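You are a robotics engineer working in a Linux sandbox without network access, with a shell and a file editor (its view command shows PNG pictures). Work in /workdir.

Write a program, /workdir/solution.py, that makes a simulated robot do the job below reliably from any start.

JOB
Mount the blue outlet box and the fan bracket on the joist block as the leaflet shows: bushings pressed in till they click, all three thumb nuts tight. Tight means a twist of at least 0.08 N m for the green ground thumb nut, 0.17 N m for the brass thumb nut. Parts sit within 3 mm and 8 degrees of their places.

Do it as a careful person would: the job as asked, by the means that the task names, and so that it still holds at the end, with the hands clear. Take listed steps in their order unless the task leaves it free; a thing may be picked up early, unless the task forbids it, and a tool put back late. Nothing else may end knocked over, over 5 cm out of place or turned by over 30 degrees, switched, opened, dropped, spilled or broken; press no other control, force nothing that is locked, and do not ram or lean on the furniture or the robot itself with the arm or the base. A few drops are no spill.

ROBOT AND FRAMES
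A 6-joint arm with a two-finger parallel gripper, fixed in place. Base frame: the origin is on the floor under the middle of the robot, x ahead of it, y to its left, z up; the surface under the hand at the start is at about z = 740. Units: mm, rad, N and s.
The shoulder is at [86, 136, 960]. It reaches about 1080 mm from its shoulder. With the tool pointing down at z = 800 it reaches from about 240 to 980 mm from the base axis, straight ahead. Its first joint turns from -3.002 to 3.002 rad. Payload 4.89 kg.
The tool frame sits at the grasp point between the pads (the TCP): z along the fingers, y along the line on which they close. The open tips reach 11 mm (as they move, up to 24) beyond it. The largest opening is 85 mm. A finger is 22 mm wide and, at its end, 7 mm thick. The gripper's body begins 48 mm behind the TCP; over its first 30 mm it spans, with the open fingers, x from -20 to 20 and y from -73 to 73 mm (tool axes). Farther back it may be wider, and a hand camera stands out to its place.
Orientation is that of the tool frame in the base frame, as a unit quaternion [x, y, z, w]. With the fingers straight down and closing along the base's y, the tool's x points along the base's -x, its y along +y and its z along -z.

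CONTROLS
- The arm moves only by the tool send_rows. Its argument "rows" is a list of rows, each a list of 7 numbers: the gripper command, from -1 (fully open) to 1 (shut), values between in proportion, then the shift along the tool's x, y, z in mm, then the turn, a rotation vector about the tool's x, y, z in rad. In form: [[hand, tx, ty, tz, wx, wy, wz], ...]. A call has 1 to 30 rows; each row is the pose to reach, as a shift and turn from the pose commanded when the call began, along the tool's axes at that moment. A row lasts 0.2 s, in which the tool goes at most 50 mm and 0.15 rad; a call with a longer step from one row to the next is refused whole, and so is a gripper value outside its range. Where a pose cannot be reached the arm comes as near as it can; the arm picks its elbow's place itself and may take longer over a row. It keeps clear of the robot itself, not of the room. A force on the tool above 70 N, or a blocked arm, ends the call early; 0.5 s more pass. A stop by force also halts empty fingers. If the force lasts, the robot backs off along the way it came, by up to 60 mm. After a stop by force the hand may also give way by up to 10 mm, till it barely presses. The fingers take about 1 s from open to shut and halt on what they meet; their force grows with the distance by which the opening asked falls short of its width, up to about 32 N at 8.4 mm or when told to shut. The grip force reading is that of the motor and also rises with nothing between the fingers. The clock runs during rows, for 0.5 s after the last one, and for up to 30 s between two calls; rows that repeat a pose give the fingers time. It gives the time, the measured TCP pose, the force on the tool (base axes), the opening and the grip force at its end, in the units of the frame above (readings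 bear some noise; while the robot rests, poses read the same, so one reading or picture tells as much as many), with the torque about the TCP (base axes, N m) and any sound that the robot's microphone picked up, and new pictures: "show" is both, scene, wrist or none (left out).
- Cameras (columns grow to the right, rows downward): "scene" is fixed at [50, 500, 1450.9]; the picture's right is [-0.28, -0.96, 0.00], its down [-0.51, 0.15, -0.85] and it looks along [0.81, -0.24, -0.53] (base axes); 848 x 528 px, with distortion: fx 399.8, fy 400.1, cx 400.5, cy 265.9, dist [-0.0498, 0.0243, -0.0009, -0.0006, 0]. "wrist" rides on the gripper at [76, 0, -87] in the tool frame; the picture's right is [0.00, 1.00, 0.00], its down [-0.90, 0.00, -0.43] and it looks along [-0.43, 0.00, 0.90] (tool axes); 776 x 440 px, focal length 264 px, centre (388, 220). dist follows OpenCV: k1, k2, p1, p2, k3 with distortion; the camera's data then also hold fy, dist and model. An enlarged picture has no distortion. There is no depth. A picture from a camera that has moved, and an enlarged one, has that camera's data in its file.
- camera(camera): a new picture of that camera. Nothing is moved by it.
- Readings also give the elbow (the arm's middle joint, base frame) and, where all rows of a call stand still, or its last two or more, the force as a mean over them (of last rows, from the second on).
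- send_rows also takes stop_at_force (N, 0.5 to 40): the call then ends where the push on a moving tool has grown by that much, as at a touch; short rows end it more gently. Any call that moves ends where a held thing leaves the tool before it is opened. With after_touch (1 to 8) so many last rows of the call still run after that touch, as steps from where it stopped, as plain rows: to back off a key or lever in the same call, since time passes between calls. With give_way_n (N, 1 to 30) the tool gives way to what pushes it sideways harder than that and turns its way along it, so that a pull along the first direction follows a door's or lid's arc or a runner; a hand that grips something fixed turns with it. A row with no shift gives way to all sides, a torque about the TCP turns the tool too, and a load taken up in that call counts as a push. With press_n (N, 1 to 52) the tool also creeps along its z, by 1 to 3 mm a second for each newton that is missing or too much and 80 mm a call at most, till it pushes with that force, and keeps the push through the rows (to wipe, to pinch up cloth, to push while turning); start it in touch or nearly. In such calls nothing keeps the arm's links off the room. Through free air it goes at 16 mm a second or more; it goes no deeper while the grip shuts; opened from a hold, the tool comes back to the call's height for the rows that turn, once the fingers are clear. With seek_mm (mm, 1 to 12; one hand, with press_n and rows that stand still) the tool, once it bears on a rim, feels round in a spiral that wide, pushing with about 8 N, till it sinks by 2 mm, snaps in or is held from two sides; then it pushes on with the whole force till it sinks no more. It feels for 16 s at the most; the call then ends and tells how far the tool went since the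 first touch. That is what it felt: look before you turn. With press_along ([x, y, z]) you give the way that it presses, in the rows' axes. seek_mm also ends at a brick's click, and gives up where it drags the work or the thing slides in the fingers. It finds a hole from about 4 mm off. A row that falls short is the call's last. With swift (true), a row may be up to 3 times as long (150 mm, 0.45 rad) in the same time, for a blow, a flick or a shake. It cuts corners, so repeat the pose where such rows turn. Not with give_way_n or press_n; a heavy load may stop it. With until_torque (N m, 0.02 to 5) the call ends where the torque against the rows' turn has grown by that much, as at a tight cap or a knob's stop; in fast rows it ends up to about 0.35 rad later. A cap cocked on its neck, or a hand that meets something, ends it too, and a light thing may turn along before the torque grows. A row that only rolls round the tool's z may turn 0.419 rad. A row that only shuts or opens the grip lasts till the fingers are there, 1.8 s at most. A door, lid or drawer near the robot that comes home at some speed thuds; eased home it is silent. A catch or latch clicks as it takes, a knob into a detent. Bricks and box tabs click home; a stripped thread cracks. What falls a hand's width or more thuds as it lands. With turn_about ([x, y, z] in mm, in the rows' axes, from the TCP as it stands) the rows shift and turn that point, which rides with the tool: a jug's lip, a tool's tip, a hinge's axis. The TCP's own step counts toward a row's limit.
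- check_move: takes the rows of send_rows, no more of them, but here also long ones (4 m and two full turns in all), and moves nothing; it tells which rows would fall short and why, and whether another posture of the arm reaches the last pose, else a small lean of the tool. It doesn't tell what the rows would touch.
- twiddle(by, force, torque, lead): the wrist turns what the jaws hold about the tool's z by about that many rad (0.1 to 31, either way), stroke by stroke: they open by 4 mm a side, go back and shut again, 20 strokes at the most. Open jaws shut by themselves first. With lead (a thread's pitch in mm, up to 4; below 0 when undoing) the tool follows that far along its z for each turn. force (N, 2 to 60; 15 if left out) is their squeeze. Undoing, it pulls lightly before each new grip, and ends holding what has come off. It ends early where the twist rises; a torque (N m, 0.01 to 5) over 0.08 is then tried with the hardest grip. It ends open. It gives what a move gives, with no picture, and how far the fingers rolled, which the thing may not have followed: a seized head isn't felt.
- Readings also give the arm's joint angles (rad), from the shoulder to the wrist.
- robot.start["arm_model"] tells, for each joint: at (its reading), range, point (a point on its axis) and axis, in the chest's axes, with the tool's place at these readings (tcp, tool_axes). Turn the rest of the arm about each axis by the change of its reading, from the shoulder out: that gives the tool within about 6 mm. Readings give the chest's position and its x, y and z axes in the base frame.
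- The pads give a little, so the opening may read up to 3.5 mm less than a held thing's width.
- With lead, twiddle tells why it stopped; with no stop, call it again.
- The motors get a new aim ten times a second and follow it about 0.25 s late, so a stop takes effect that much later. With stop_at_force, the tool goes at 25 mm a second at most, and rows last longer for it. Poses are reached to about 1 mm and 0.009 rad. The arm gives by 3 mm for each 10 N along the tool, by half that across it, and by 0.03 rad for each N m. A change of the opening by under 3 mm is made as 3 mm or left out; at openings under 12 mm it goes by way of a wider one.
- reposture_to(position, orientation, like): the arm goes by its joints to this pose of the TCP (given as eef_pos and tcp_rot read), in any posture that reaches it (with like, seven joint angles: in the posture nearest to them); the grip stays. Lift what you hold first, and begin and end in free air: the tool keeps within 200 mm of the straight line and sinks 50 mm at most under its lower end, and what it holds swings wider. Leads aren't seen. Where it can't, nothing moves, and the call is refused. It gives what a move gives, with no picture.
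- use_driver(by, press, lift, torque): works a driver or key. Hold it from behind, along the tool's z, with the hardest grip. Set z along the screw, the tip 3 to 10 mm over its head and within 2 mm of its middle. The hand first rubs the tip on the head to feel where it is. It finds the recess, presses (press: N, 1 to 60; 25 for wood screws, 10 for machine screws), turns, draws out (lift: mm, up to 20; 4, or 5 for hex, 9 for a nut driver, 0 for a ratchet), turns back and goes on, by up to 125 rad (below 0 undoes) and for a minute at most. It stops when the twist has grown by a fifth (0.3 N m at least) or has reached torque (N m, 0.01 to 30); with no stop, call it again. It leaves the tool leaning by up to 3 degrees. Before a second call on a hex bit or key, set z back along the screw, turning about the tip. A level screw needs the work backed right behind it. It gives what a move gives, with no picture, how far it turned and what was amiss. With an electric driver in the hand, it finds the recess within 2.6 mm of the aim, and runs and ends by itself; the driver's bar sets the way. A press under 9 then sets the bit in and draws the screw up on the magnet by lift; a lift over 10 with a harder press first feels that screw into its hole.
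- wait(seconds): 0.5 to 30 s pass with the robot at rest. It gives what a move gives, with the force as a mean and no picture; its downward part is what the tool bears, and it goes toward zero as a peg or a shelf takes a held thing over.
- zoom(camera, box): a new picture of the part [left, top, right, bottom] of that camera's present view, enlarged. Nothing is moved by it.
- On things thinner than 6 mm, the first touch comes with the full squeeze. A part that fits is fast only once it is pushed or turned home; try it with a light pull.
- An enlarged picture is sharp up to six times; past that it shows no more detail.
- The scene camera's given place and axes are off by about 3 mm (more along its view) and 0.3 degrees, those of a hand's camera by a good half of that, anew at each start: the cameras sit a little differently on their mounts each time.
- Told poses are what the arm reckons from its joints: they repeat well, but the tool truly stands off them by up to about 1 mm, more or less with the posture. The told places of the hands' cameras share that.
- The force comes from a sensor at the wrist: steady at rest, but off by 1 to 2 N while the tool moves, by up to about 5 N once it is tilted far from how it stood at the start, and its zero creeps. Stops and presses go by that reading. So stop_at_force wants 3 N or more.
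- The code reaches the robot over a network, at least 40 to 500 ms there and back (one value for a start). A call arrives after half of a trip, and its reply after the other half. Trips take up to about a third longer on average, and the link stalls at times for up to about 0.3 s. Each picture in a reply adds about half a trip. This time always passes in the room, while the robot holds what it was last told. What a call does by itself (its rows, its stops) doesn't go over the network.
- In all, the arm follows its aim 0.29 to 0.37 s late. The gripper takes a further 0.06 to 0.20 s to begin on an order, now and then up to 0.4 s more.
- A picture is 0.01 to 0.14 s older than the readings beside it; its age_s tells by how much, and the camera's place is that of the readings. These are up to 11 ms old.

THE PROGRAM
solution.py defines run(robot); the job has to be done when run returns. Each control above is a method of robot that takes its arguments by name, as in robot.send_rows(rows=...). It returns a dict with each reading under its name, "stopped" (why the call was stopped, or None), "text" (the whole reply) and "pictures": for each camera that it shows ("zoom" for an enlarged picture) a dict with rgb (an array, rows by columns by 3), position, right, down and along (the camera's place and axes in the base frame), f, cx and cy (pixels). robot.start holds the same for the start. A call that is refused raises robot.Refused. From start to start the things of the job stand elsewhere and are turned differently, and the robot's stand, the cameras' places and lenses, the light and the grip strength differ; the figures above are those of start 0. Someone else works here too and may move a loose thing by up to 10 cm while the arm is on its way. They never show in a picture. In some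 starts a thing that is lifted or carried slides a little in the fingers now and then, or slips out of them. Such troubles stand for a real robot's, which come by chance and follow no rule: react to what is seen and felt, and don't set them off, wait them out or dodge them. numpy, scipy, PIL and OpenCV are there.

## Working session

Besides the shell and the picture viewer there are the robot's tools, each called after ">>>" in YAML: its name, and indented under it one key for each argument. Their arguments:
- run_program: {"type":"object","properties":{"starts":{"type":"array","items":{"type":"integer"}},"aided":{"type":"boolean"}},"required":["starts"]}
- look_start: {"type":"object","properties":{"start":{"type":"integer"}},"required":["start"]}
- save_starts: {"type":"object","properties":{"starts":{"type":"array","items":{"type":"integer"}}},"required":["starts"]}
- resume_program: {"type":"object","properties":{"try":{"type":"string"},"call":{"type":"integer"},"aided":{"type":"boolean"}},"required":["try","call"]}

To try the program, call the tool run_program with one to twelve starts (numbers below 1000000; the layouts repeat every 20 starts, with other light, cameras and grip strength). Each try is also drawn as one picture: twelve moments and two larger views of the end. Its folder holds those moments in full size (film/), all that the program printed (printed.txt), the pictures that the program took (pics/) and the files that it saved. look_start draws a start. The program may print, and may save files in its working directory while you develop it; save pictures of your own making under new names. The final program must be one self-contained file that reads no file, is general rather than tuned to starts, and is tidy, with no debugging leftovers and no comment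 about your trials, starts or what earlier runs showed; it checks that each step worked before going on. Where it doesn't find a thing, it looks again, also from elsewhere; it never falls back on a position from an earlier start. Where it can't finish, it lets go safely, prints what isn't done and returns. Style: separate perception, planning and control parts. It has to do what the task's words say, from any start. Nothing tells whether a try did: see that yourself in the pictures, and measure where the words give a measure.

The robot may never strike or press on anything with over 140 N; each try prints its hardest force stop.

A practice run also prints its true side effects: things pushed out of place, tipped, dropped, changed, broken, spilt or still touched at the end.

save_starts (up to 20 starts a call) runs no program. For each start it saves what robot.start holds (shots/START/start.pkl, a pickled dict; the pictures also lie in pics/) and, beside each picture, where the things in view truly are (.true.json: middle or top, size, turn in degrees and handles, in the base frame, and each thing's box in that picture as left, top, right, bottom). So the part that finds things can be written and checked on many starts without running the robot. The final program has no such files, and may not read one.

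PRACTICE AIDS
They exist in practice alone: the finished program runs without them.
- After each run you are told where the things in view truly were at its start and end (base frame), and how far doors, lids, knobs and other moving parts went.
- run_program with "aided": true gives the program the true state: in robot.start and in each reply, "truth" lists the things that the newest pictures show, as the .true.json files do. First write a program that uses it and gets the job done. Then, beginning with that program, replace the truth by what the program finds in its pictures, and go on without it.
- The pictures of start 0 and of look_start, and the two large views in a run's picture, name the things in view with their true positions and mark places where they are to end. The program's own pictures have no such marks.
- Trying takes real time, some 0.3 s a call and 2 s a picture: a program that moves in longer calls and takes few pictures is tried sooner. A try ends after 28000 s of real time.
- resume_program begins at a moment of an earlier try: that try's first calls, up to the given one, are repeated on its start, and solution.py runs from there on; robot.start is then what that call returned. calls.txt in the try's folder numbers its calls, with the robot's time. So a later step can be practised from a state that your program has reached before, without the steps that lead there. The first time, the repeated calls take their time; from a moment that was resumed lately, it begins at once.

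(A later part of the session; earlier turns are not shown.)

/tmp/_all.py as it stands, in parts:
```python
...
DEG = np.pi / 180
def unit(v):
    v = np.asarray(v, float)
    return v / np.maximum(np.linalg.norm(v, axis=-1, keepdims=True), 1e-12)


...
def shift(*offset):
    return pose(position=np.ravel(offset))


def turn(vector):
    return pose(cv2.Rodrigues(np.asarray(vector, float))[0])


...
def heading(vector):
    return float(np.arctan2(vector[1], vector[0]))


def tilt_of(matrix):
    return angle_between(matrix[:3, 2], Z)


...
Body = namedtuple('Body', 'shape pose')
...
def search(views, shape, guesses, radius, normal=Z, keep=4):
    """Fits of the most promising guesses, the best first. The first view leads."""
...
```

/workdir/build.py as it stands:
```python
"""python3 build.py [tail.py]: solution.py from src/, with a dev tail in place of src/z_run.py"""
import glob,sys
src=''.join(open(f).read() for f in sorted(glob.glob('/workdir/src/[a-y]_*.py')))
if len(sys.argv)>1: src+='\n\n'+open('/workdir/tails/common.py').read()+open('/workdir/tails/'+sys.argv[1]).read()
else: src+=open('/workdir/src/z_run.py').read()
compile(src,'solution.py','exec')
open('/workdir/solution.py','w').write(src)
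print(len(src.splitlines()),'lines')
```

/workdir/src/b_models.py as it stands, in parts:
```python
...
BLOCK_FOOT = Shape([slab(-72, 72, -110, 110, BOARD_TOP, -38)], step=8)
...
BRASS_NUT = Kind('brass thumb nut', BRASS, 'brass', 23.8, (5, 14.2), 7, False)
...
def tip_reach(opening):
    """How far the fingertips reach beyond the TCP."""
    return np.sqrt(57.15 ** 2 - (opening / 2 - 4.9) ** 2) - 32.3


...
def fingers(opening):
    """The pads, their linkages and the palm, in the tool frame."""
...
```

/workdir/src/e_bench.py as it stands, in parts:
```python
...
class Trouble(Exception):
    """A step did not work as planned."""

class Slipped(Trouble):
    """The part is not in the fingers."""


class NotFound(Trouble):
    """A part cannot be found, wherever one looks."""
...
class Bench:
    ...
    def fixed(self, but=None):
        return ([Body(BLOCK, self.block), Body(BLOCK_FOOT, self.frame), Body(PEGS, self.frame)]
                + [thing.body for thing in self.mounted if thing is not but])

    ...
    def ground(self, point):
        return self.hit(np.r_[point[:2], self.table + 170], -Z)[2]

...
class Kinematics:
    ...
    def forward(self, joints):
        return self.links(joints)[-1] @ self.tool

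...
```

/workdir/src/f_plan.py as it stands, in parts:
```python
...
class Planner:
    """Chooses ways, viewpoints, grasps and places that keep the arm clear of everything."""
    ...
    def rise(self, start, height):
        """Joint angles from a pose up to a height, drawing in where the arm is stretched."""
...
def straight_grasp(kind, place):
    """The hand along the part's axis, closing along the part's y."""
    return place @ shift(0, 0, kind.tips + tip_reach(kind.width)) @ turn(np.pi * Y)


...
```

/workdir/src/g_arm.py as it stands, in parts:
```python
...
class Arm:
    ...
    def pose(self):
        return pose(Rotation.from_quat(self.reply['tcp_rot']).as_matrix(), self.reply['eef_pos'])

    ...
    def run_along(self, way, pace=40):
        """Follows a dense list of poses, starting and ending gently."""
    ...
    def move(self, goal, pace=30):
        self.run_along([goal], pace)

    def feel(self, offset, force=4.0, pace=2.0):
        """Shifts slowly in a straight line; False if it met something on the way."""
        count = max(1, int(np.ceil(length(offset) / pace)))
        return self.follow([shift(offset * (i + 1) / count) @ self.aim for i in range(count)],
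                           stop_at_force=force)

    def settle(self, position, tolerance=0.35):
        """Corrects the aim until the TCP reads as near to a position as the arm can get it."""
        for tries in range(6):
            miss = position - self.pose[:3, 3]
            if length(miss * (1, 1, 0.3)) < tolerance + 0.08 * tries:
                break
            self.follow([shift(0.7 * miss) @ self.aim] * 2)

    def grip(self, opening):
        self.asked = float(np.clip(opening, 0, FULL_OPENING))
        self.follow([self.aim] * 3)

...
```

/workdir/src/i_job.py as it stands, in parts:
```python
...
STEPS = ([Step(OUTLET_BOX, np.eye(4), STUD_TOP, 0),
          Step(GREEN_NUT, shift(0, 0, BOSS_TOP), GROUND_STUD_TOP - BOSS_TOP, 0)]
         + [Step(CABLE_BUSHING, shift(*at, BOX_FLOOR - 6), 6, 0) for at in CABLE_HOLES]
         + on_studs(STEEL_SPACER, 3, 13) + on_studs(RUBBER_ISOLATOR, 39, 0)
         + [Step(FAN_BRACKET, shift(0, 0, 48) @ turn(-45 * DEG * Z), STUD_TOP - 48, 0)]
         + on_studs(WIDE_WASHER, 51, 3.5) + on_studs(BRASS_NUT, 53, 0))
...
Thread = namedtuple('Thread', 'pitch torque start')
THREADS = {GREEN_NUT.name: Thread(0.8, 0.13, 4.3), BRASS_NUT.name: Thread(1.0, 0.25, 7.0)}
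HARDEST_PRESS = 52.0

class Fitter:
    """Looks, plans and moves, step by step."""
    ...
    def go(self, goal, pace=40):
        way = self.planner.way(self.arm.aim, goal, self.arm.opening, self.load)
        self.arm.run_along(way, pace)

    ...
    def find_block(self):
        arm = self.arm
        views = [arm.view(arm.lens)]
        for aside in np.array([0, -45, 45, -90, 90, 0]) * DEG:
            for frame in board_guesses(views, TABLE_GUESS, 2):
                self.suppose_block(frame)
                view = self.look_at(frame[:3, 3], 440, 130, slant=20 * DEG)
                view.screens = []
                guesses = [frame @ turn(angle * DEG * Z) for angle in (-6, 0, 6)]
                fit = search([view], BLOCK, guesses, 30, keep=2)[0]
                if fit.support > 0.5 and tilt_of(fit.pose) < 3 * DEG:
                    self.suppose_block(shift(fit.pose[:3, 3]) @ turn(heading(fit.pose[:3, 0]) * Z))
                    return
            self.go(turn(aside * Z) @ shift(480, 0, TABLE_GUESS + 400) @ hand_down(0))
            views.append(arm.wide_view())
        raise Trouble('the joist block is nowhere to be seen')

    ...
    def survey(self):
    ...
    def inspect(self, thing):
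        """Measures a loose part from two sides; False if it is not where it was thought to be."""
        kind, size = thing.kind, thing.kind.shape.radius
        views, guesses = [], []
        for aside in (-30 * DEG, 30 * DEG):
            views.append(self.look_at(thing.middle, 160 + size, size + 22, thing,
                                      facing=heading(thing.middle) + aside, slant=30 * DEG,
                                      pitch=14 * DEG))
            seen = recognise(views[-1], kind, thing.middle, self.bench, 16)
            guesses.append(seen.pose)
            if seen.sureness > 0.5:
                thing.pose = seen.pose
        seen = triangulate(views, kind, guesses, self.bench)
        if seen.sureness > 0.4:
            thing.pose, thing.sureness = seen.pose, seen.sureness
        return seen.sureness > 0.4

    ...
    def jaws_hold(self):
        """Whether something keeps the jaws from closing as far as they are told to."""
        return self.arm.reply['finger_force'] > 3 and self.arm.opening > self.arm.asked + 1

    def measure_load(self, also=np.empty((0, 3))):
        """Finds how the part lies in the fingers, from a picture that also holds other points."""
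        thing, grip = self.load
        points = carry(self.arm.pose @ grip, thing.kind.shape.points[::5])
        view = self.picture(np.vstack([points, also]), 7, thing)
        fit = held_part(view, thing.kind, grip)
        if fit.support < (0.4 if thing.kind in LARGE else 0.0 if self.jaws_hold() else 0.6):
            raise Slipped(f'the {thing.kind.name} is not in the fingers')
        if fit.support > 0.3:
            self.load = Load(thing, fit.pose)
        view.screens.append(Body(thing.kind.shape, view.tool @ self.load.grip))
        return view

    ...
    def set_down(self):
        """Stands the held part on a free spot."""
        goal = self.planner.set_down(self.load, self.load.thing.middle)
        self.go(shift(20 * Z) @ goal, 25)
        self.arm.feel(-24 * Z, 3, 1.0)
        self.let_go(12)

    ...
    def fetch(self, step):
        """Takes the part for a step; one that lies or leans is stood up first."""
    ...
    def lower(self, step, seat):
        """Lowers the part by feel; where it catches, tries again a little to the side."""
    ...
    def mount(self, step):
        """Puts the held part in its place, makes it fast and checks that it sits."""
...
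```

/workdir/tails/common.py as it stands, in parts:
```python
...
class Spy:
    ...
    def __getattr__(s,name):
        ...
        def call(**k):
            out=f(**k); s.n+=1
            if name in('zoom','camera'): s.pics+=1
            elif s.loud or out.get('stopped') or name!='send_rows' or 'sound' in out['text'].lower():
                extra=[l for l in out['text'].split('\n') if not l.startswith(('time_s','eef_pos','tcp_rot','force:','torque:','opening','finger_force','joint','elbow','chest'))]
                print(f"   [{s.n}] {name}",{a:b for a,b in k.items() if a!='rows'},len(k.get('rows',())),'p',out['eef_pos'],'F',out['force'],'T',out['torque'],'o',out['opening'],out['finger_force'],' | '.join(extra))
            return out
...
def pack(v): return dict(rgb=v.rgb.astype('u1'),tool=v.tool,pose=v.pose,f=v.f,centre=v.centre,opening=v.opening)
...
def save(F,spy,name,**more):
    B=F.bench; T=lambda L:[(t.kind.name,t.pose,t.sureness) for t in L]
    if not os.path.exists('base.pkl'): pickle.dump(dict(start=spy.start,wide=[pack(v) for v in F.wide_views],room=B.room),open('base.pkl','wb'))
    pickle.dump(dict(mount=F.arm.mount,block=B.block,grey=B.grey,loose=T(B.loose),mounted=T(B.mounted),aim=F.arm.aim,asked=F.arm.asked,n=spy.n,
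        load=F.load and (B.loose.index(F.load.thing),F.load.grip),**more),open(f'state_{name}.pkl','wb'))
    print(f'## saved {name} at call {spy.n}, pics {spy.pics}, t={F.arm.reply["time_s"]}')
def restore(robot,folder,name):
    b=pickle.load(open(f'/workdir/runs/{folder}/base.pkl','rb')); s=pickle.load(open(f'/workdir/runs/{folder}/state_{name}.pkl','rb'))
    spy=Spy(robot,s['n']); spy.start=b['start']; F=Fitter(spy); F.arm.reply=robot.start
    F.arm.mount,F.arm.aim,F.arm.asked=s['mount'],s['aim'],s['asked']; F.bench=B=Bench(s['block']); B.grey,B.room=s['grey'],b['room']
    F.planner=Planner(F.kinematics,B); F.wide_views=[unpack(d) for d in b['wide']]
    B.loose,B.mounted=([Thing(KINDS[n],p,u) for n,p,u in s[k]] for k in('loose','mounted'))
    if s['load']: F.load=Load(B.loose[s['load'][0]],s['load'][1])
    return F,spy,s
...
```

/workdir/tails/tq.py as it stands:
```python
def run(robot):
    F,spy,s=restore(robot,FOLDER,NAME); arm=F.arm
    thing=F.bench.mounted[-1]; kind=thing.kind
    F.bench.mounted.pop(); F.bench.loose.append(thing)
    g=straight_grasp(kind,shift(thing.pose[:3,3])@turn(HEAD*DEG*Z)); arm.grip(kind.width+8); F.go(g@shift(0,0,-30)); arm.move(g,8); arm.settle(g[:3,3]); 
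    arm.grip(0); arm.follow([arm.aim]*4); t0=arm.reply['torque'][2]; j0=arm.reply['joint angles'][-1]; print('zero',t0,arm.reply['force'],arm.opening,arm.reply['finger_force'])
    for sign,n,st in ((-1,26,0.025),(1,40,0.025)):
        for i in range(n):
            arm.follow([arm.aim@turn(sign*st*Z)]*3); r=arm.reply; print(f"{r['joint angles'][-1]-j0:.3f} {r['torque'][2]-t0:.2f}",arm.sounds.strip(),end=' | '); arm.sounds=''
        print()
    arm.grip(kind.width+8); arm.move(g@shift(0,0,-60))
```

```bash
cd /workdir; 
python3 - <<'E'
p='src/e_bench.py'; s=open(p).read()
s=s.replace("Body(BLOCK_FOOT, self.frame)","Body(BLOCK_FOOT, self.block)")
s=s.replace('''class Slipped(Trouble):
    """The part is not in the fingers."""


''','')
open(p,'w').write(s)
p='src/i_job.py'; s=open(p).read()
s=s.replace("raise Slipped(","raise Trouble(")
s=s.replace("Thread(0.8, 0.13, 4.3), BRASS_NUT.name: Thread(1.0, 0.25, 7.0)","Thread(0.8, 0.125, 4.3), BRASS_NUT.name: Thread(1.0, 0.23, 7.0)")
s=s.replace("""        if seen.sureness > 0.4:
            thing.pose, thing.sureness = seen.pose, seen.sureness
        return seen.sureness > 0.4""","""        if seen.sureness > 0.45:
            thing.pose, thing.sureness = seen.pose, seen.sureness
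        return seen.sureness > 0.45""")
s+='''
    # ---- the whole of it

    def recover(self, keep_part):
        """Gets the hand clear after a mishap and notes where a lost part may have fallen."""
        arm = self.arm
        arm.aim = arm.pose
        if self.load and not self.jaws_hold():
            thing = self.load.thing
            thing.pose, self.load = arm.pose @ self.load.grip, None
            thing.pose[2, 3] = self.bench.ground(thing.middle)
            arm.grip(thing.kind.width + 6)
        way = self.planner.rise(arm.aim, arm.aim[2, 3] + 40)
        arm.run_along([self.kinematics.forward(joints) for joints in way[1:]] or [arm.aim], 12)
        if self.load and not keep_part:
            self.set_down()

    def carry_out(self, step):
        """Does one step, trying again after mishaps."""
        for attempt in range(ATTEMPTS):
            try:
                if attempt:
                    self.recover(keep_part=attempt % 3)
                self.fetch(step)
                return self.mount(step)
            except NotFound:
                raise
            except Trouble as trouble:
                print(f'Trying again: {trouble}.')
        raise Trouble(f'the {step.kind.name} could not be mounted')

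    def stand_back(self):
        """Puts down whatever is held and leaves the hand high over the bench."""
        if self.load:
            self.recover(keep_part=False)
        way = self.planner.rise(self.arm.aim, self.bench.table + 300)
        self.arm.run_along([self.kinematics.forward(joints) for joints in way[1:]] or [self.arm.aim])
'''
s=s.replace("HARDEST_PRESS = 52.0","HARDEST_PRESS, ATTEMPTS = 52.0, 7")
open(p,'w').write(s)
open('src/z_run.py','w').write('''

def run(robot):
    fitter, left = Fitter(robot), list(STEPS)
    try:
        fitter.survey()
        while left:
            fitter.carry_out(left[0])
            left.pop(0)
        print('All parts are mounted; the bushings have clicked and the nuts are tight.')
    except Trouble as trouble:
        print(f'Stopped: {trouble}. Not mounted: ' + ', '.join(step.kind.name for step in left) + '.')
    try:
        if fitter.planner:
            fitter.stand_back()
    except Trouble as trouble:
        print(f'The hand could not stand back: {trouble}.')
''')
p='tails/common.py'; s=open(p).read()
s=s.replace("elif s.loud or out.get('stopped') or name!='send_rows' or 'sound' in out['text'].lower():","elif s.loud or out.get('stopped') or name!='send_rows' or 'heard' in out['text'].lower():")
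s=s.replace("' | '.join(extra))","' | '.join(e[:110] for e in extra))")
s+='''
def wrap_method(name,before=None,after=None):
    old=getattr(Fitter,name)
    def new(F,*a,**k):
        if before: before(F,*a,**k)
        out=old(F,*a,**k)
        if after: after(F,out,*a,**k)
        return out
    setattr(Fitter,name,new)
T0=time.time(); COUNT={'scan':0}
def _scanned(F,out,*a,**k):
    COUNT['scan']+=1; pickle.dump(dict(wide=[pack(v) for v in out[0]],close=[pack(v) for v in out[1]],args=(a,k)),open(f"scan{COUNT['scan']}.pkl",'wb')); print('  scan',COUNT['scan'],a,k)
wrap_method('scan',after=_scanned)
wrap_method('survey',after=lambda F,out:save(F,F.arm.robot,'survey'))
wrap_method('carry_out',before=lambda F,step:print('=====',len(F.bench.mounted),step.kind.name,f'real {time.time()-T0:.0f}s'),after=lambda F,out,step:save(F,F.arm.robot,f'step{len(F.bench.mounted)-1}'))
wrap_method('set_down',before=lambda F:print('  set_down',F.arm.robot.n),after=lambda F,out:print('  set down done',F.arm.robot.n))
_grasp=Planner.grasp
def _grasp2(P,thing,seats):
    g=_grasp(P,thing,seats); print(f'  grasp lean {g.lean/DEG:.0f} tilt {tilt_of(-g.tool)/DEG:.0f} facing {heading(-g.tool[:3,0])/DEG:.0f} open {g.opening} at',g.tool[:3,3]); return g
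Planner.grasp=_grasp2
def go_on(F):
    for step in STEPS[len(F.bench.mounted):]: F.carry_out(step)
    F.stand_back(); print('ALL DONE')
'''
open(p,'w').write(s)
open('tails/full.py','w').write(open('src/z_run.py').read().replace('def run(','def run0(')+'''
def run(robot):
    run0(Spy(robot))
''')
E
cat > rep.py <<'E'
"""short report of runs: python3 rep.py 017"""
import sys,glob,re
for d in sorted(glob.glob(f'/workdir/runs/{sys.argv[1]}*')):
    L=open(d+'/printed.txt').read().split('\n'); print('##',d.split('/')[-1]); step=''
    for l in L:
        if l.startswith('====='): step=l[6:]
        if re.search(r'Trying|Stopped|All parts|ALL DONE|Error|could not|set_down|scan [2-9]|left|thud|crack|blocked',l) and 'twiddle' not in l or 'crack' in l: print('  ',step,'|',l.strip()[:230])
    print('  ',[l for l in L if l.startswith('## saved')][-1:])
E
python3 build.py full.py
```

```text
1995 lines
```

>>> run_program:
  starts: [40,44,45,49]

```text
start 40: the program ran to its end; ended at 1692 s after 507 calls; force stops 0; side effects: none; picture: runs/017_start40/film.png
truly, at the start (base frame, mm): blue outlet box middle [507.0, 129.0, 767.0], turned 61.0 degrees; steel spacer middle [789.0, 45.0, 758.0], turned 123.0 degrees; rubber isolator middle [668.0, -656.0, 744.0], turned -35.0 degrees; wide washer middle [628.0, -470.0, 759.0], turned -90.0 degrees; steel spacer middle [522.0, -51.0, 767.0], turned -66.0 degrees; rubber isolator middle [411.0, -477.0, 744.0], turned 60.0 degrees; wide washer middle [568.0, -470.0, 759.0], turned -90.0 degrees; ball seat bracket middle [760.0, -517.0, 772.0], turned 15.0 degrees; green ground thumb nut middle [640.0, 179.0, 748.0], turned 108.0 degrees; cable bushing middle [723.0, -190.0, 758.0], turned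 106.0 degrees; brass thumb nut middle [628.0, -535.0, 756.0], turned 90.0 degrees; cable bushing middle [776.0, 119.0, 749.0], turned 58.0 degrees; brass thumb nut middle [568.0, -535.0, 756.0], turned 90.0 degrees; joist block middle [598.0, -240.0, 803.0], turned -90.0 degrees; grey kit board middle [623.0, -240.0, 751.0], turned -90.0 degrees
truly, at the end (base frame, mm): blue outlet box middle [598.0, -240.0, 814.0], turned 91.0 degrees; ball seat bracket middle [598.0, -240.0, 868.0], turned -45.0 degrees; green ground thumb nut middle [598.0, -240.0, 810.0], turned 73.0 degrees; brass thumb nut middle [641.0, -281.0, 855.0], turned 84.0 degrees; brass thumb nut middle [557.0, -197.0, 855.0], turned 104.0 degrees; blue plug middle [654.0, -758.0, 746.0], turned 179.0 degrees; green plug middle [690.0, -758.0, 746.0], turned 179.0 degrees; red plug middle [726.0, -758.0, 746.0], turned 179.0 degrees; yellow plug middle [760.0, -758.0, 746.0], turned 1.0 degrees; black plug middle [796.0, -758.0, 746.0], turned 1.0 degrees
0 29.7 mean force: [0.24, -0.92, 0.63] | fingers rolled: 7.854 | strokes: 4 | stopped: the grip shut on nothing
   [395] twiddle {'by': 15, 'force': 15, 'torque': 0.23, 'lead': 1.0} 0 p [556.7, -198.0, 887.2] F [0.6, -0.2, -0.5] T [0.03, 0.07, 0.01] o 0.0 29.6 mean force: [0.5, -0.35, -0.47] | fingers rolled: 0.0 | strokes: 0 | stopped: the jaws are shut, and hold nothing
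   [396] twiddle {'by': 15, 'force': 15, 'torque': 0.23, 'lead': 1.0} 0 p [556.7, -198.0, 887.2] F [0.3, -0.3, -0.5] T [0.06, 0.05, 0.0] o 0.0 29.3 mean force: [0.52, -0.37, -0.5] | fingers rolled: 0.0 | strokes: 0 | stopped: the jaws are shut, and hold nothing
   [397] twiddle {'by': 15, 'force': 15, 'torque': 0.23, 'lead': 1.0} 0 p [556.7, -198.0, 887.2] F [0.9, -0.2, -0.4] T [0.05, 0.12, 0.01] o 0.0 29.6 mean force: [0.55, -0.4, -0.49] | fingers rolled: 0.0 | strokes: 0 | stopped: the jaws are shut, and hold nothing
   [398] twiddle {'by': 15, 'force': 15, 'torque': 0.23, 'lead': 1.0} 0 p [556.7, -198.0, 887.2] F [0.5, -0.6, -0.6] T [0.09, 0.05, 0.01] o 0.0 30.0 mean force: [0.48, -0.4, -0.55] | fingers rolled: 0.0 | strokes: 0 | stopped: the jaws are shut, and hold nothing
   [399] twiddle {'by': 15, 'force': 15, 'torque': 0.23, 'lead': 1.0} 0 p [556.7, -198.0, 887.2] F [0.6, -0.4, -0.6] T [0.08, 0.07, 0.01] o 0.0 29.3 mean force: [0.5, -0.4, -0.59] | fingers rolled: 0.0 | strokes: 0 | stopped: the jaws are shut, and hold nothing
  check [98, 99] [ 0.48  0.2  -0.16] T1.5 Y0.0 sup 0.58 in block [-41.14  42.41  52.84]
Trying again: the brass thumb nut does not sit right.
  inspect [100, 101] brass thumb nut [ 554.7 -194.9  860.5] [ 554.66 -194.86  852.97] T0.0 Y11.9 sure 0.15 hover -2.8 guesses [0, 0]
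  scan 2 ([np.float64(-41.37105634184172)], [np.float64(42.507634731584744)], np.float64(0.0)) {}
  scan 3 ([np.float64(-41.37105634184172)], [np.float64(42.507634731584744)], np.float64(1.3962634015954636)) {}
  scan 4 ([np.float64(-41.37105634184172)], [np.float64(42.507634731584744)], np.float64(-0.8726646259971648)) {}
  scan 5 () {'rows': (-220, -60, 120), 'columns': (-450, -150, 150, 450), 'aside': -0.8726646259971648}
  scan 6 () {'rows': (-220, -60, 120), 'columns': (-450, -150, 150, 450), 'aside': 0.8726646259971648}
  cand brass thumb nut [ 582. -676.  752.] T90 0.39
  inspect [102, 103] brass thumb nut [ 591.1 -675.8  747.7] [ 591.77 -675.46  740.2 ] T6.0 Y-0.6 sure 0.00 hover -0.8 guesses [0, 90]
Stopped: the brass thumb nut is nowhere to be seen. Not mounted: brass thumb nut.

start 44: the program ran to its end; ended at 2121 s after 620 calls; force stops 0; side effects: none; picture: runs/017_start44/film.png
truly, at the start (base frame, mm): blue outlet box middle [703.0, 64.0, 768.0], turned 92.0 degrees; steel spacer middle [482.0, -270.0, 747.0], turned -93.0 degrees; rubber isolator middle [735.0, -95.0, 753.0], turned -173.0 degrees; wide washer middle [628.0, -420.0, 759.0], turned -90.0 degrees; steel spacer middle [568.0, 106.0, 767.0], turned -151.0 degrees; rubber isolator middle [702.0, -312.0, 753.0], turned -36.0 degrees; wide washer middle [568.0, -420.0, 759.0], turned -90.0 degrees; ball seat bracket middle [701.0, -425.0, 774.0], turned -90.0 degrees; green ground thumb nut middle [595.0, 187.0, 749.0], turned 177.0 degrees; cable bushing middle [764.0, 237.0, 749.0], turned 119.0 degrees; brass thumb nut middle [628.0, -485.0, 756.0], turned 90.0 degrees; cable bushing middle [533.0, 206.0, 749.0], turned 27.0 degrees; brass thumb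 nut middle [568.0, -485.0, 756.0], turned 90.0 degrees; teal t-shirt middle [480.0, 480.0, 762.0], its own corners (two of the hem, then the upper outer ends) [[429.0, 457.0, 743.0], [484.0, 486.0, 742.0], [512.0, 418.0, 741.0], [436.0, 595.0, 741.0]], the middle of its top edge [525.0, 515.0, 742.0], 22% lying open
truly, at the end (base frame, mm): blue outlet box middle [598.0, -190.0, 814.0], turned 91.0 degrees; cable bushing middle [570.0, -218.0, 801.0], turned -31.0 degrees; brass thumb nut middle [707.0, -266.0, 760.0], turned -174.0 degrees; green plug middle [690.0, -708.0, 746.0], turned 179.0 degrees; red plug middle [726.0, -708.0, 746.0], turned 179.0 degrees; blue plug middle [654.0, -708.0, 746.0], turned 179.0 degrees; yellow plug middle [760.0, -708.0, 746.0], turned 1.0 degrees; black plug middle [796.0, -708.0, 746.0], turned 1.0 degrees; wiring chart middle [932.0, -815.0, 873.0], turned -90.0 degrees
.8] [ 706.23 -264.62  752.31] T6.4 Y-0.2 sure 0.30 hover 1.9 guesses [0, 90]
  inspect [120, 121] brass thumb nut [ 638.5 -229.7  860.3] [ 638.52 -229.66  852.78] T0.0 Y27.1 sure 0.15 hover -2.3 guesses [9, 0]
  scan 5 ([np.float64(42.055846232275144)], [np.float64(-41.63935296869505)], np.float64(0.0)) {}
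  cand brass thumb nut [ 687. -233.  761.] T90 0.59
  cand brass thumb nut [ 702. -265.  757.] T0 0.55
  inspect [122, 123] brass thumb nut [ 671.6 -240.8  781. ] [ 679.13 -241.26  781.02] T89.8 Y-170.7 sure 0.00 hover -2.2 guesses [0, 90]
  inspect [124, 125] brass thumb nut [ 706.2 -265.8  759. ] [ 706.17 -265.77  751.47] T0.0 Y7.9 sure 0.28 hover 1.9 guesses [0, 0]
  scan 6 ([np.float64(42.055846232275144)], [np.float64(-41.63935296869505)], np.float64(1.3962634015954636)) {}
  cand brass thumb nut [ 706. -265.  757.] T0 0.66
  inspect [126, 127] brass thumb nut [ 706.2 -265.6  758.7] [ 706.17 -265.63  751.21] T0.0 Y3.4 sure 0.27 hover 1.6 guesses [0, 0]
  scan 7 ([np.float64(42.055846232275144)], [np.float64(-41.63935296869505)], np.float64(-0.8726646259971648)) {}
  cand brass thumb nut [ 706. -267.  757.] T0 0.62
  inspect [128, 129] brass thumb nut [ 706.2 -265.7  759. ] [ 706.15 -265.72  751.46] T0.0 Y4.0 sure 0.28 hover 1.9 guesses [0, 0]
  scan 8 () {'rows': (-220, -60, 120), 'columns': (-450, -150, 150, 450), 'aside': -0.8726646259971648}
  cand brass thumb nut [ 706. -266.  757.] T0 0.56
  cand brass thumb nut [ 702. -236.  757.] T0 0.31
  inspect [130, 131] brass thumb nut [ 706.  -265.8  759. ] [ 706.03 -265.76  751.47] T0.0 Y-0.4 sure 0.27 hover 1.9 guesses [0, 0]
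  inspect [132, 133] brass thumb nut [ 716.8 -242.6  759.6] [ 723.58 -239.67  760.57] T96.9 Y24.1 sure 0.00 hover -2.5 guesses [90, 90]
  scan 9 () {'rows': (-220, -60, 120), 'columns': (-450, -150, 150, 450), 'aside': 0.8726646259971648}
  cand brass thumb nut [ 707. -264.  757.] T0 0.59
  cand brass thumb nut [ 581. -627.  752.] T90 0.43
  cand brass thumb nut [ 758. -804.  752.] T90 0.32
  inspect [134, 135] brass thumb nut [ 706.3 -265.7  758.7] [ 706.27 -265.7   751.22] T0.0 Y2.3 sure 0.29 hover 1.6 guesses [0, 0]
  inspect [136, 137] brass thumb nut [ 574.5 -646.7  750.1] [ 574.44 -646.71  742.58] T0.0 Y-0.0 sure 0.00 hover 2.0 guesses [0, 0]
  inspect [138, 139] brass thumb nut [ 770.7 -827.9  749.9] [ 775.79 -833.3   749.05] T83.3 Y135.9 sure 0.00 hover -2.8 guesses [0, 90]
Stopped: the brass thumb nut is nowhere to be seen. Not mounted: brass thumb nut, brass thumb nut.

start 45: the program ran to its end; ended at 1223 s after 434 calls; force stops 0; side effects: none; picture: runs/017_start45/film.png
truly, at the start (base frame, mm): blue outlet box middle [618.0, 22.0, 768.0], turned -90.0 degrees; steel spacer middle [583.0, 194.0, 747.0], turned -179.0 degrees; rubber isolator middle [494.0, -561.0, 750.0], turned 2.0 degrees; wide washer middle [578.0, -420.0, 759.0], turned -90.0 degrees; steel spacer middle [673.0, 244.0, 758.0], turned 132.0 degrees; rubber isolator middle [357.0, -365.0, 744.0], turned 53.0 degrees; wide washer middle [518.0, -420.0, 759.0], turned -90.0 degrees; ball seat bracket middle [651.0, -425.0, 774.0], turned -90.0 degrees; green ground thumb nut middle [360.0, 9.0, 748.0], turned 138.0 degrees; cable bushing middle [685.0, 130.0, 758.0], turned 75.0 degrees; brass thumb nut middle [578.0, -485.0, 756.0], turned 90.0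 degrees; cable bushing middle [498.0, 63.0, 758.0], turned -140.0 degrees; brass thumb nut middle [518.0, -485.0, 756.0], turned 90.0 degrees; joist block middle [548.0, -190.0, 803.0], turned -90.0 degrees; grey kit board middle [573.0, -190.0, 751.0], turned -90.0 degrees
truly, at the end (base frame, mm): blue outlet box middle [548.0, -190.0, 814.0], turned -89.0 degrees; steel spacer middle [583.0, 194.0, 747.0], turned -179.0 degrees; rubber isolator middle [494.0, -561.0, 750.0], turned 2.0 degrees; wide washer middle [578.0, -420.0, 759.0], turned -90.0 degrees; steel spacer middle [590.0, -231.0, 816.0], turned 89.0 degrees; rubber isolator middle [357.0, -365.0, 744.0], turned 53.0 degrees; wide washer middle [518.0, -420.0, 759.0], turned -90.0 degrees; ball seat bracket middle [651.0, -425.0, 774.0], turned -90.0 degrees; green ground thumb nut middle [548.0, -190.0, 810.0], turned 121.0 degrees; cable bushing middle [576.0, -162.0, 801.0], turned 106.0 degrees; brass thumb nut middle [578.0, -485.0, 756.0], turned 90.0 degrees; cable bushing middle [520.0, -218.0, 801.0], turned 89.0 degrees; brass thumb nut middle [518.0, -485.0, 756.0], turned 90.0 degrees; blue plug middle [604.0, -708.0, 746.0], turned 179.0 degrees; green plug middle [640.0, -708.0, 746.0], turned 179.0 degrees; red plug middle [676.0, -708.0, 746.0], turned 179.0 degrees
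[ 464.8 -800.7  746.8] [ 466.04 -782.89  744.43] T82.4 Y-91.8 sure 0.13 hover -2.8 guesses [90, 90]
  scan 9 ([np.float64(-82.37158061927676)], [np.float64(-611.3792629857558)], np.float64(0.0)) {}
  cand steel spacer [ 526. -664.  747.] T90 0.41
  cand steel spacer [ 474. -650.  747.] T90 0.37
  inspect [102, 103] steel spacer [ 527.4 -663.4  747.3] [ 544.89 -661.83  743.31] T77.3 Y-165.0 sure 0.41 hover -3.8 guesses [90, 90]
  inspect [104, 105] steel spacer [ 491.  -656.6  749.2] [ 481.55 -671.99  749.19] T89.9 Y129.3 sure 0.02 hover 1.9 guesses [90, 90]
  scan 10 ([np.float64(-82.37158061927676)], [np.float64(-611.3792629857558)], np.float64(1.3962634015954636)) {}
  cand steel spacer [ 466. -783.  747.] T90 0.49
  cand steel spacer [ 741. -697.  747.] T90 0.38
  cand steel spacer [ 548. -615.  747.] T90 0.38
  cand steel spacer [ 493. -646.  747.] T90 0.31
  inspect [106, 107] steel spacer [ 463.6 -782.1  749.7] [ 465.6  -764.38  747.44] T82.8 Y-100.4 sure 0.36 hover 0.3 guesses [90, 90]
  inspect [108, 109] steel spacer [ 744.9 -713.3  746.7] [ 746.13 -695.48  744.72] T83.7 Y-92.9 sure 0.32 hover -2.5 guesses [90, 90]
  inspect [110, 111] steel spacer [ 536.3 -628.9  747.9] [ 554.19 -630.34  747.12] T87.4 Y176.3 sure 0.32 hover -0.1 guesses [90, 90]
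  inspect [112, 113] steel spacer [ 484.4 -623.2  756.7] [ 484.36 -623.22  738.65] T0.0 Y1.8 sure 0.02 hover -1.6 guesses [0, 90]
  scan 11 ([np.float64(-82.37158061927676)], [np.float64(-611.3792629857558)], np.float64(-0.8726646259971648)) {}
  cand steel spacer [ 465. -801.  747.] T90 0.45
  cand steel spacer [ 465. -661.  747.] T90 0.42
  cand steel spacer [ 551. -656.  747.] T90 0.38
  cand steel spacer [ 467. -987.  747.] T90 0.35
  inspect [114, 115] steel spacer [ 464.1 -800.7  747.9] [ 465.53 -782.92  745.33] T81.7 Y-90.0 sure 0.47 hover -1.8 guesses [90, 90]
  inspect [116, 117] steel spacer [ 467.5 -801.2  745.3] [ 467.73 -783.52  742.  ] T79.3 Y-113.9 sure 0.00 hover -5.1 guesses [90, 90]
  scan 12 ([np.float64(-82.43138205965761)], [np.float64(-611.2028092717478)], np.float64(0.0)) {}
  cand steel spacer [ 463. -802.  747.] T90 0.48
  cand steel spacer [ 520. -664.  747.] T90 0.44
  inspect [118, 119] steel spacer [ 463.6 -800.3  748.4] [ 465.03 -782.53  745.84] T81.8 Y-92.1 sure 0.50 hover -1.3 guesses [90, 90]
Stopped: the steel spacer is nowhere to be seen. Not mounted: steel spacer, rubber isolator, rubber isolator, fan bracket, wide washer, wide washer, brass thumb nut, brass thumb nut.

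start 49: the program ran to its end; ended at 2053 s after 597 calls; force stops 0; side effects: none; picture: runs/017_start49/film.png
truly, at the start (base frame, mm): blue outlet box middle [841.0, -174.0, 768.0], turned -135.0 degrees; steel spacer middle [1013.0, -71.0, 758.0], turned -113.0 degrees; rubber isolator middle [381.0, -616.0, 744.0], turned 145.0 degrees; wide washer middle [501.0, -458.0, 759.0], turned -135.0 degrees; steel spacer middle [580.0, -164.0, 747.0], turned 48.0 degrees; rubber isolator middle [460.0, -207.0, 744.0], turned -25.0 degrees; wide washer middle [458.0, -416.0, 759.0], turned -135.0 degrees; ball seat bracket middle [326.0, -302.0, 765.0], turned -127.0 degrees; green ground thumb nut middle [856.0, -283.0, 748.0], turned -136.0 degrees; cable bushing middle [701.0, -98.0, 758.0], turned 34.0 degrees; brass thumb nut middle [455.0, -504.0, 756.0], turned 45.0 degrees; cable bushing middle [1007.0, 16.0, 749.0], turned -56.0 degrees; brass thumb nut middle [412.0, -462.0, 756.0], turned 45.0 degrees; joist block middle [642.0, -274.0, 803.0], turned -135.0 degrees; grey kit board middle [660.0, -292.0, 751.0], turned -135.0 degrees
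truly, at the end (base frame, mm): blue outlet box middle [643.0, -275.0, 814.0], turned -134.0 degrees; wide washer middle [642.0, -215.0, 847.0], turned -146.0 degrees; steel spacer middle [643.0, -215.0, 816.0], turned 33.0 degrees; wide washer middle [642.0, -333.0, 847.0], turned -158.0 degrees; ball seat bracket middle [643.0, -274.0, 868.0], turned -90.0 degrees; green ground thumb nut middle [643.0, -275.0, 810.0], turned -117.0 degrees; cable bushing middle [603.0, -276.0, 801.0], turned 45.0 degrees; brass thumb nut middle [643.0, -215.0, 855.0], turned 61.0 degrees; brass thumb nut middle [643.0, -334.0, 855.0], turned 19.0 degrees; joist block middle [643.0, -274.0, 803.0], turned -135.0 degrees; grey kit board middle [660.0, -292.0, 751.0], turned -135.0 degrees; outlet box leaflet middle [826.0, -516.0, 873.0], turned -140.0 degrees
an force: [0.39, 0.11, -0.17] | fingers rolled: 14.992 | strokes: 6
   [557] twiddle {'by': 15, 'force': 15, 'torque': 0.23, 'lead': 1.0} 0 p [642.5, -333.5, 882.5] F [0.1, 0.2, 0.5] T [-0.06, 0.03, 0.0] o 34.8 0.2 mean force: [0.05, 0.29, 0.34] | fingers rolled: 14.992 | strokes: 6
   [558] twiddle {'by': 15, 'force': 15, 'torque': 0.23, 'lead': 1.0} 0 p [642.3, -333.8, 882.2] F [-0.4, 0.4, 0.2] T [-0.09, -0.04, 0.01] o 34.8 0.0 mean force: [-0.37, 0.53, 0.09] | fingers rolled: 7.522 | strokes: 5 | stopped: the twist at the wrist rose to the torque asked for
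  check [141, 142] [ 0.17  0.27 -0.07] T1.1 Y1.3 sup 0.60 in block [ 42.94 -41.28  52.93]
## saved step11 at call 565, pics 199, t=1817.2
===== 12 brass thumb nut real 2193s
  inspect [143, 144] brass thumb nut [ 454.3 -503.5  756.5] [ 454.25 -503.48  749.02] T0.0 Y0.1 sure 0.76 hover 0.4 guesses [0, 0]
  grasp lean 0 tilt 0 facing -77 open 35.8 at [ 454.25 -503.48  780.44]
  held 145 [ 0.07 -0.01 31.5 ] was [ 0.   -0.   31.58] rot [-0.05 -0.13 -0.  ] sup 0.59 free [ 0.28 -0.06 31.11] [-0.32 -0.39 -3.79] open 23.9
  held 146 [ 0.1  -0.02 31.38] was [ 0.07 -0.01 31.5 ] rot [-0.   -0.03  0.  ] sup 0.59 free [ 0.8  -0.01 30.54] [-0.14  0.46 -2.95] open 23.9
  drift 147 [0.28 0.05 0.  ] sup 0.78
  height 15.32 lateral [ 0.03 -0.4 ]
   [586] send_rows {'stop_at_force': 6} 12 p [642.7, -214.7, 885.6] F [-0.7, 0.0, -0.1] T [-0.02, -0.03, 0.01] o 23.9 43.3 stopped in row 8: the force on the tool changed by as much as was asked; the commanded pose now lies on the ro
  height 6.52 lateral [0.13 0.1 ]
   [587] twiddle {'by': 15, 'force': 15, 'torque': 0.23, 'lead': 1.0} 0 p [642.1, -214.5, 883.7] F [-0.1, -0.2, 0.6] T [0.01, 0.01, 0.01] o 35.6 0.0 mean force: [-0.39, -0.3, 0.42] | fingers rolled: 14.992 | strokes: 6
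   [588] twiddle {'by': 15, 'force': 15, 'torque': 0.23, 'lead': 1.0} 0 p [642.9, -214.5, 881.2] F [0.0, -0.6, 1.0] T [0.07, 0.04, 0.0] o 35.6 0.1 mean force: [-0.06, -0.62, 0.76] | fingers rolled: 14.992 | strokes: 6
   [589] twiddle {'by': 15, 'force': 15, 'torque': 0.23, 'lead': 1.0} 0 p [642.7, -214.5, 880.2] F [-0.3, 0.6, 0.8] T [-0.12, 0.01, 0.0] o 35.9 0.1 mean force: [-0.24, 0.71, 0.78] | fingers rolled: 7.889 | strokes: 5 | stopped: the twist at the wrist rose to the torque asked for
  check [148, 149] [ 0.44  0.08 -0.22] T1.5 Y0.1 sup 0.51 in block [-41.4   42.31  52.78]
## saved step12 at call 596, pics 206, t=2049.2
All parts are mounted; the bushings have clicked and the nuts are tight.
```

```bash
cd /workdir; python3 rep.py 017 | cut -c1-200; grep -h "=====" runs/017_start49/printed.txt; grep -A14 "===== 12" runs/017_start40/printed.txt | cut -c1-300; grep -A22 "===== 11" runs/017_start44/printed.txt | cut -c1-300
```

```text
## 017_start40
   12 brass thumb nut real 1518s | Trying again: the brass thumb nut does not sit right.
   12 brass thumb nut real 1518s | scan 2 ([np.float64(-41.37105634184172)], [np.float64(42.507634731584744)], np.float64(0.0)) {}
   12 brass thumb nut real 1518s | scan 3 ([np.float64(-41.37105634184172)], [np.float64(42.507634731584744)], np.float64(1.3962634015954636)) {}
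   12 brass thumb nut real 1518s | scan 4 ([np.float64(-41.37105634184172)], [np.float64(42.507634731584744)], np.float64(-0.8726646259971648)) {}
   12 brass thumb nut real 1518s | scan 5 () {'rows': (-220, -60, 120), 'columns': (-450, -150, 150, 450), 'aside': -0.8726646259971648}
   12 brass thumb nut real 1518s | scan 6 () {'rows': (-220, -60, 120), 'columns': (-450, -150, 150, 450), 'aside': 0.8726646259971648}
   12 brass thumb nut real 1518s | Stopped: the brass thumb nut is nowhere to be seen. Not mounted: brass thumb nut.
   ['## saved step11 at call 372, pics 118, t=1210.5']
## 017_start44
   1 green ground thumb nut real 273s | set_down 101
   5 steel spacer real 812s | set_down 244
   11 brass thumb nut real 1084s | Trying again: the brass thumb nut does not sit right.
   11 brass thumb nut real 1084s | Trying again: the brass thumb nut does not sit right.
   11 brass thumb nut real 1084s | scan 2 ([np.float64(37.438052478979785)], [np.float64(-42.1619523187463)], np.float64(0.0)) {}
   11 brass thumb nut real 1084s | scan 3 ([np.float64(37.438052478979785)], [np.float64(-42.1619523187463)], np.float64(1.3962634015954636)) {}
   11 brass thumb nut real 1084s | scan 4 ([np.float64(37.438052478979785)], [np.float64(-42.1619523187463)], np.float64(-0.8726646259971648)) {}
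   11 brass thumb nut real 1084s | scan 5 ([np.float64(42.055846232275144)], [np.float64(-41.63935296869505)], np.float64(0.0)) {}
   11 brass thumb nut real 1084s | scan 6 ([np.float64(42.055846232275144)], [np.float64(-41.63935296869505)], np.float64(1.3962634015954636)) {}
   11 brass thumb nut real 1084s | scan 7 ([np.float64(42.055846232275144)], [np.float64(-41.63935296869505)], np.float64(-0.8726646259971648)) {}
   11 brass thumb nut real 1084s | scan 8 () {'rows': (-220, -60, 120), 'columns': (-450, -150, 150, 450), 'aside': -0.8726646259971648}
   11 brass thumb nut real 1084s | scan 9 () {'rows': (-220, -60, 120), 'columns': (-450, -150, 150, 450), 'aside': 0.8726646259971648}
   11 brass thumb nut real 1084s | Stopped: the brass thumb nut is nowhere to be seen. Not mounted: brass thumb nut, brass thumb nut.
   ['## saved step10 at call 392, pics 125, t=1001.5']
## 017_start45
   5 steel spacer real 824s | scan 2 () {'rows': (-220, -60, 120), 'columns': (-450, -150, 150, 450), 'aside': -0.8726646259971648}
   5 steel spacer real 824s | scan 3 ([np.float64(-82.42341966304491)], [np.float64(-611.0055743808934)], np.float64(0.0)) {}
   5 steel spacer real 824s | scan 4 ([np.float64(-82.44075304961746)], [np.float64(-593.0128654032924)], np.float64(0.0)) {}
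   5 steel spacer real 824s | scan 5 ([np.float64(-83.99595710993498)], [np.float64(-610.1732615398299)], np.float64(0.0)) {}
   5 steel spacer real 824s | scan 6 ([np.float64(-82.07440206406937)], [np.float64(-593.3228987997917)], np.float64(0.0)) {}
   5 steel spacer real 824s | scan 7 ([np.float64(-82.07440206406937)], [np.float64(-593.3228987997917)], np.float64(1.3962634015954636)) {}
   5 steel spacer real 824s | scan 8 ([np.float64(-82.33297316787178)], [np.float64(-610.8942530225295)], np.float64(0.0)) {}
   5 steel spacer real 824s | scan 9 ([np.float64(-82.37158061927676)], [np.float64(-611.3792629857558)], np.float64(0.0)) {}
   5 steel spacer real 824s | Stopped: the steel spacer is nowhere to be seen. Not mounted: steel spacer, rubber isolator, rubber isolator, fan bracket, wide washer, wide washer, brass thumb nut, bras
   ['## saved step4 at call 229, pics 83, t=724.4']
## 017_start49
   1 green ground thumb nut real 374s | set_down 146
   1 green ground thumb nut real 374s | [147] send_rows {} 23 p [832.7, -184.1, 864.9] F [1.8, -0.1, 0.4] T [0.0, 0.26, -0.02] o 10.9 0.0 stopped in row 8: the held thing left the tool; the commanded 
   1 green ground thumb nut real 374s | Trying again: the move was cut short: stopped in row 8: the held thing left the tool; the commanded pose is now the measured one.
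   1 green ground thumb nut real 374s | scan 2 ([np.float64(72.43925733953881)], [np.float64(198.9938204096581)], np.float64(0.0)) {}
   3 cable bushing real 836s | set_down 238
   4 steel spacer real 929s | set_down 284
   5 steel spacer real 1004s | scan 3 () {'rows': (-220, -60, 120), 'columns': (-450, -150, 150, 450), 'aside': -0.8726646259971648}
   5 steel spacer real 1004s | set_down 375
   11 brass thumb nut real 1459s | [535] send_rows {} 6 p [454.7, -503.8, 804.9] F [0.0, 0.7, -0.3] T [-0.12, 0.03, -0.01] o 14.8 0.1 stopped in row 6: the held thing left the tool; the commanded pose
   11 brass thumb nut real 1459s | Trying again: the move was cut short: stopped in row 6: the held thing left the tool; the commanded pose is now the measured one.
   12 brass thumb nut real 2193s | All parts are mounted; the bushings have clicked and the nuts are tight.
   ['## saved step12 at call 596, pics 206, t=2049.2']
===== 0 blue outlet box real 321s
===== 1 green ground thumb nut real 374s
===== 2 cable bushing real 762s
===== 3 cable bushing real 836s
===== 4 steel spacer real 929s
===== 5 steel spacer real 1004s
===== 6 rubber isolator real 1168s
===== 7 rubber isolator real 1216s
===== 8 fan bracket real 1274s
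===== 9 wide washer real 1330s
===== 10 wide washer real 1395s
===== 11 brass thumb nut real 1459s
===== 12 brass thumb nut real 2193s
===== 12 brass thumb nut real 1518s
  inspect [93, 94] brass thumb nut [ 568.4 -534.7  756.8] [ 568.34 -534.65  749.29] T0.0 Y0.1 sure 0.72 hover 0.1 guesses [0, 0]
  grasp lean 0 tilt 0 facing -48 open 35.8 at [ 568.34 -534.65  780.71]
  held 95 [ 0.1   0.05 31.8 ] was [ 0.07 -0.   31.91] rot [-0.07 -0.17 -0.  ] sup 0.54 free [ 0.43  0.16 31.32] [ 0.31 -0.23 -0.61] open 23.7
  held 96 [ 0.15  0.06 31.64] was [ 0.1   0.05 31.8 ] rot [-0.07 -0.25 -0.  ] sup 0.53 free [ 0.62 -0.05 30.95] [-0.62 -0.33 -4.17] open 23.7
  drift 97 [0.34 0.34 0.  ] sup 0.81
  height 15.03 lateral [-0.25 -0.67]
   [391] send_rows {'stop_at_force': 6} 12 p [556.6, -197.3, 886.4] F [-0.3, 0.2, -0.4] T [0.02, -0.06, 0.0] o 23.2 35.5 stopped in row 8: the force on the tool changed by as much as was asked; the commanded pose now lies on the ro
  height 6.63 lateral [-0.05  0.13]
   [392] twiddle {'by': 15, 'force': 15, 'torque': 0.23, 'lead': 1.0} 0 p [556.9, -197.7, 884.9] F [0.7, -0.7, -0.7] T [0.1, 0.09, 0.0] o 34.9 0.1 mean force: [0.72, -0.91, -0.49] | fingers rolled: 14.992 | strokes: 6
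   [393] twiddle {'by': 15, 'force': 15, 'torque': 0.23, 'lead': 1.0} 0 p [557.1, -197.7, 884.2] F [0.1, -0.6, -0.5] T [0.08, 0.0, 0.02] o 34.9 0.1 mean force: [0.17, -0.65, -0.33] | fingers rolled: 14.992 | strokes: 6
   [394] twiddle {'by': 15, 'force': 15, 'torque': 0.23, 'lead': 1.0} 0 p [556.7, -198.0, 887.2] F [0.5, -0.4, -0.4] T [0.06, 0.08, 0.01] o 0.0 29.7 mean force: [0.24, -0.92, 0.63] | fingers rolled: 7.854 | strokes: 4 | stopped: the grip shut on nothing
   [395] twiddle {'by': 15, 'force': 15, 'torque': 0.23, 'lead': 1.0} 0 p [556.7, -198.0, 887.2] F [0.6, -0.2, -0.5] T [0.03, 0.07, 0.01] o 0.0 29.6 mean force: [0.5, -0.35, -0.47] | fingers rolled: 0.0 | strokes: 0 | stopped: the jaws are shut, and hold nothing
   [396] twiddle {'by': 15, 'force': 15, 'torque': 0.23, 'lead': 1.0} 0 p [556.7, -198.0, 887.2] F [0.3, -0.3, -0.5] T [0.06, 0.05, 0.0] o 0.0 29.3 mean force: [0.52, -0.37, -0.5] | fingers rolled: 0.0 | strokes: 0 | stopped: the jaws are shut, and hold nothing
   [397] twiddle {'by': 15, 'force': 15, 'torque': 0.23, 'lead': 1.0} 0 p [556.7, -198.0, 887.2] F [0.9, -0.2, -0.4] T [0.05, 0.12, 0.01] o 0.0 29.6 mean force: [0.55, -0.4, -0.49] | fingers rolled: 0.0 | strokes: 0 | stopped: the jaws are shut, and hold nothing
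===== 11 brass thumb nut real 1084s
  inspect [98, 99] brass thumb nut [ 628.3 -485.3  756.8] [ 628.25 -485.29  749.33] T0.0 Y-2.1 sure 0.69 hover -0.3 guesses [0, 0]
  grasp lean 0 tilt 0 facing -31 open 35.8 at [ 628.25 -485.29  780.75]
  held 100 [-0.29  0.16 31.53] was [-0.11 -0.   31.66] rot [-0.29 -0.29 -0.  ] sup 0.45 free [ 0.38  0.32 30.54] [-0.18 -0.41  0.06] open 24.1
  held 101 [-0.21  0.23 31.37] was [-0.29  0.16 31.53] rot [-0.14 -0.22 -0.  ] sup 0.49 free [ 0.51  0.32 30.36] [ 0.03 -0.22 -0.43] open 24.1
  drift 102 [0. 0. 0.] sup 0.39
  height 14.73 lateral [ 0.5  -0.15]
   [410] send_rows {'stop_at_force': 6} 12 p [640.3, -232.1, 886.3] F [0.9, -0.1, 0.0] T [0.07, 0.14, -0.02] o 23.8 25.9 stopped in row 9: the force on the tool changed by as much as was asked; the commanded pose now lies on the ro
  height 6.33 lateral [0.61 0.61]
   [411] twiddle {'by': 15, 'force': 15, 'torque': 0.23, 'lead': 1.0} 0 p [639.7, -232.5, 885.2] F [0.9, 0.0, 0.4] T [-0.01, 0.15, -0.04] o 35.6 0.1 mean force: [0.86, 0.01, 0.18] | fingers rolled: 14.992 | strokes: 6
   [412] twiddle {'by': 15, 'force': 15, 'torque': 0.23, 'lead': 1.0} 0 p [639.9, -232.6, 884.5] F [0.6, -0.2, -0.1] T [0.05, 0.09, -0.03] o 36.0 0.2 mean force: [0.65, -0.11, -0.11] | fingers rolled: 14.992 | strokes: 6
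   [413] twiddle {'by': 15, 'force': 15, 'torque': 0.23, 'lead': 1.0} 0 p [639.4, -233.0, 887.6] F [0.8, -0.4, 1.6] T [0.05, 0.09, -0.04] o 0.0 26.2 mean force: [-0.58, -0.53, 5.82] | fingers rolled: 5.62 | strokes: 3 | stopped: the grip shut on nothing
   [414] twiddle {'by': 15, 'force': 15, 'torque': 0.23, 'lead': 1.0} 0 p [639.4, -233.0, 887.6] F [0.8, -0.4, 0.1] T [0.08, 0.12, -0.04] o 0.0 26.6 mean force: [0.93, -0.39, 0.41] | fingers rolled: 0.0 | strokes: 0 | stopped: the jaws are shut, and hold nothing
   [415] twiddle {'by': 15, 'force': 15, 'torque': 0.23, 'lead': 1.0} 0 p [639.4, -233.0, 887.6] F [0.9, -0.6, 0.4] T [0.1, 0.13, -0.03] o 0.0 26.2 mean force: [0.87, -0.38, 0.32] | fingers rolled: 0.0 | strokes: 0 | stopped: the jaws are shut, and hold nothing
   [416] twiddle {'by': 15, 'force': 15, 'torque': 0.23, 'lead': 1.0} 0 p [639.4, -233.0, 887.6] F [0.9, -0.3, 0.3] T [0.05, 0.12, -0.04] o 0.0 26.4 mean force: [0.86, -0.37, 0.33] | fingers rolled: 0.0 | strokes: 0 | stopped: the jaws are shut, and hold nothing
   [417] twiddle {'by': 15, 'force': 15, 'torque': 0.23, 'lead': 1.0} 0 p [639.4, -233.0, 887.6] F [1.1, -0.4, 0.4] T [0.06, 0.15, -0.03] o 0.0 26.3 mean force: [0.86, -0.38, 0.32] | fingers rolled: 0.0 | strokes: 0 | stopped: the jaws are shut, and hold nothing
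   [418] twiddle {'by': 15, 'force': 15, 'torque': 0.23, 'lead': 1.0} 0 p [639.4, -233.0, 887.6] F [1.0, -0.3, 0.5] T [0.05, 0.14, -0.03] o 0.0 26.6 mean force: [0.86, -0.38, 0.34] | fingers rolled: 0.0 | strokes: 0 | stopped: the jaws are shut, and hold nothing
  check [103, 104] [-0.01  0.46 -0.  ] T0.2 Y0.9 sup 0.53 in block [ 42.11 -41.55  53.  ]
Trying again: the brass thumb nut does not sit right.
  inspect [105, 106] brass thumb nut [ 568.3 -485.5  757.3] [ 568.28 -485.49  749.77] T0.0 Y0.9 sure 0.73 hover 0.2 guesses [0, 0]
  grasp lean 0 tilt 0 facing -37 open 35.8 at [ 568.28 -485.49  781.19]
  held 107 [-0.26  0.19 31.49] was [-0.42  0.   31.63] rot [-0.2  -0.25  0.  ] sup 0.55 free [ 0.12  0.31 30.85] [ 0.13 -0.5   0.93] open 24.1
  held 108 [-0.22  0.24 31.37] was [-0.26  0.19 31.49] rot [-0.04 -0.22  0.  ] sup 0.56 free [ 0.05  0.23 30.88] [-0.06 -0.54  0.1 ] open 24.1
```

```bash
cd /workdir; cat > tails/clr.py <<'E'
def run(robot):
    F,spy,s=restore(robot,'012_start21','step12'); arm=F.arm
    for thing in F.bench.mounted[-2:]:
        kind=thing.kind; P=thing.pose[:3,3]; radial=heading(P-F.bench.block[:3,3])
        for o in (36,):
          for a in (0,14,28):
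            g=min((straight_grasp(kind,shift(P)@turn((radial+(a+side)*DEG)*Z)) for side in (90,-90)),key=lambda g:g[:3,0]@unit(P*(1,1,0)))
            arm.grip(o); F.go(shift(20*Z)@g); arm.move(shift(6*Z)@g,8); arm.settle(g[:3,3]+6*Z); f0=arm.force
            arm.feel(-12*Z,3,0.5); print(o,a,'tips over seat',arm.pose[2,3]-tip_reach(o)-P[2],arm.force-f0,arm.pose[:2,3]-P[:2])
            arm.move(shift(20*Z)@g,8)
E
python3 build.py clr.py
```

```text
1985 lines
```

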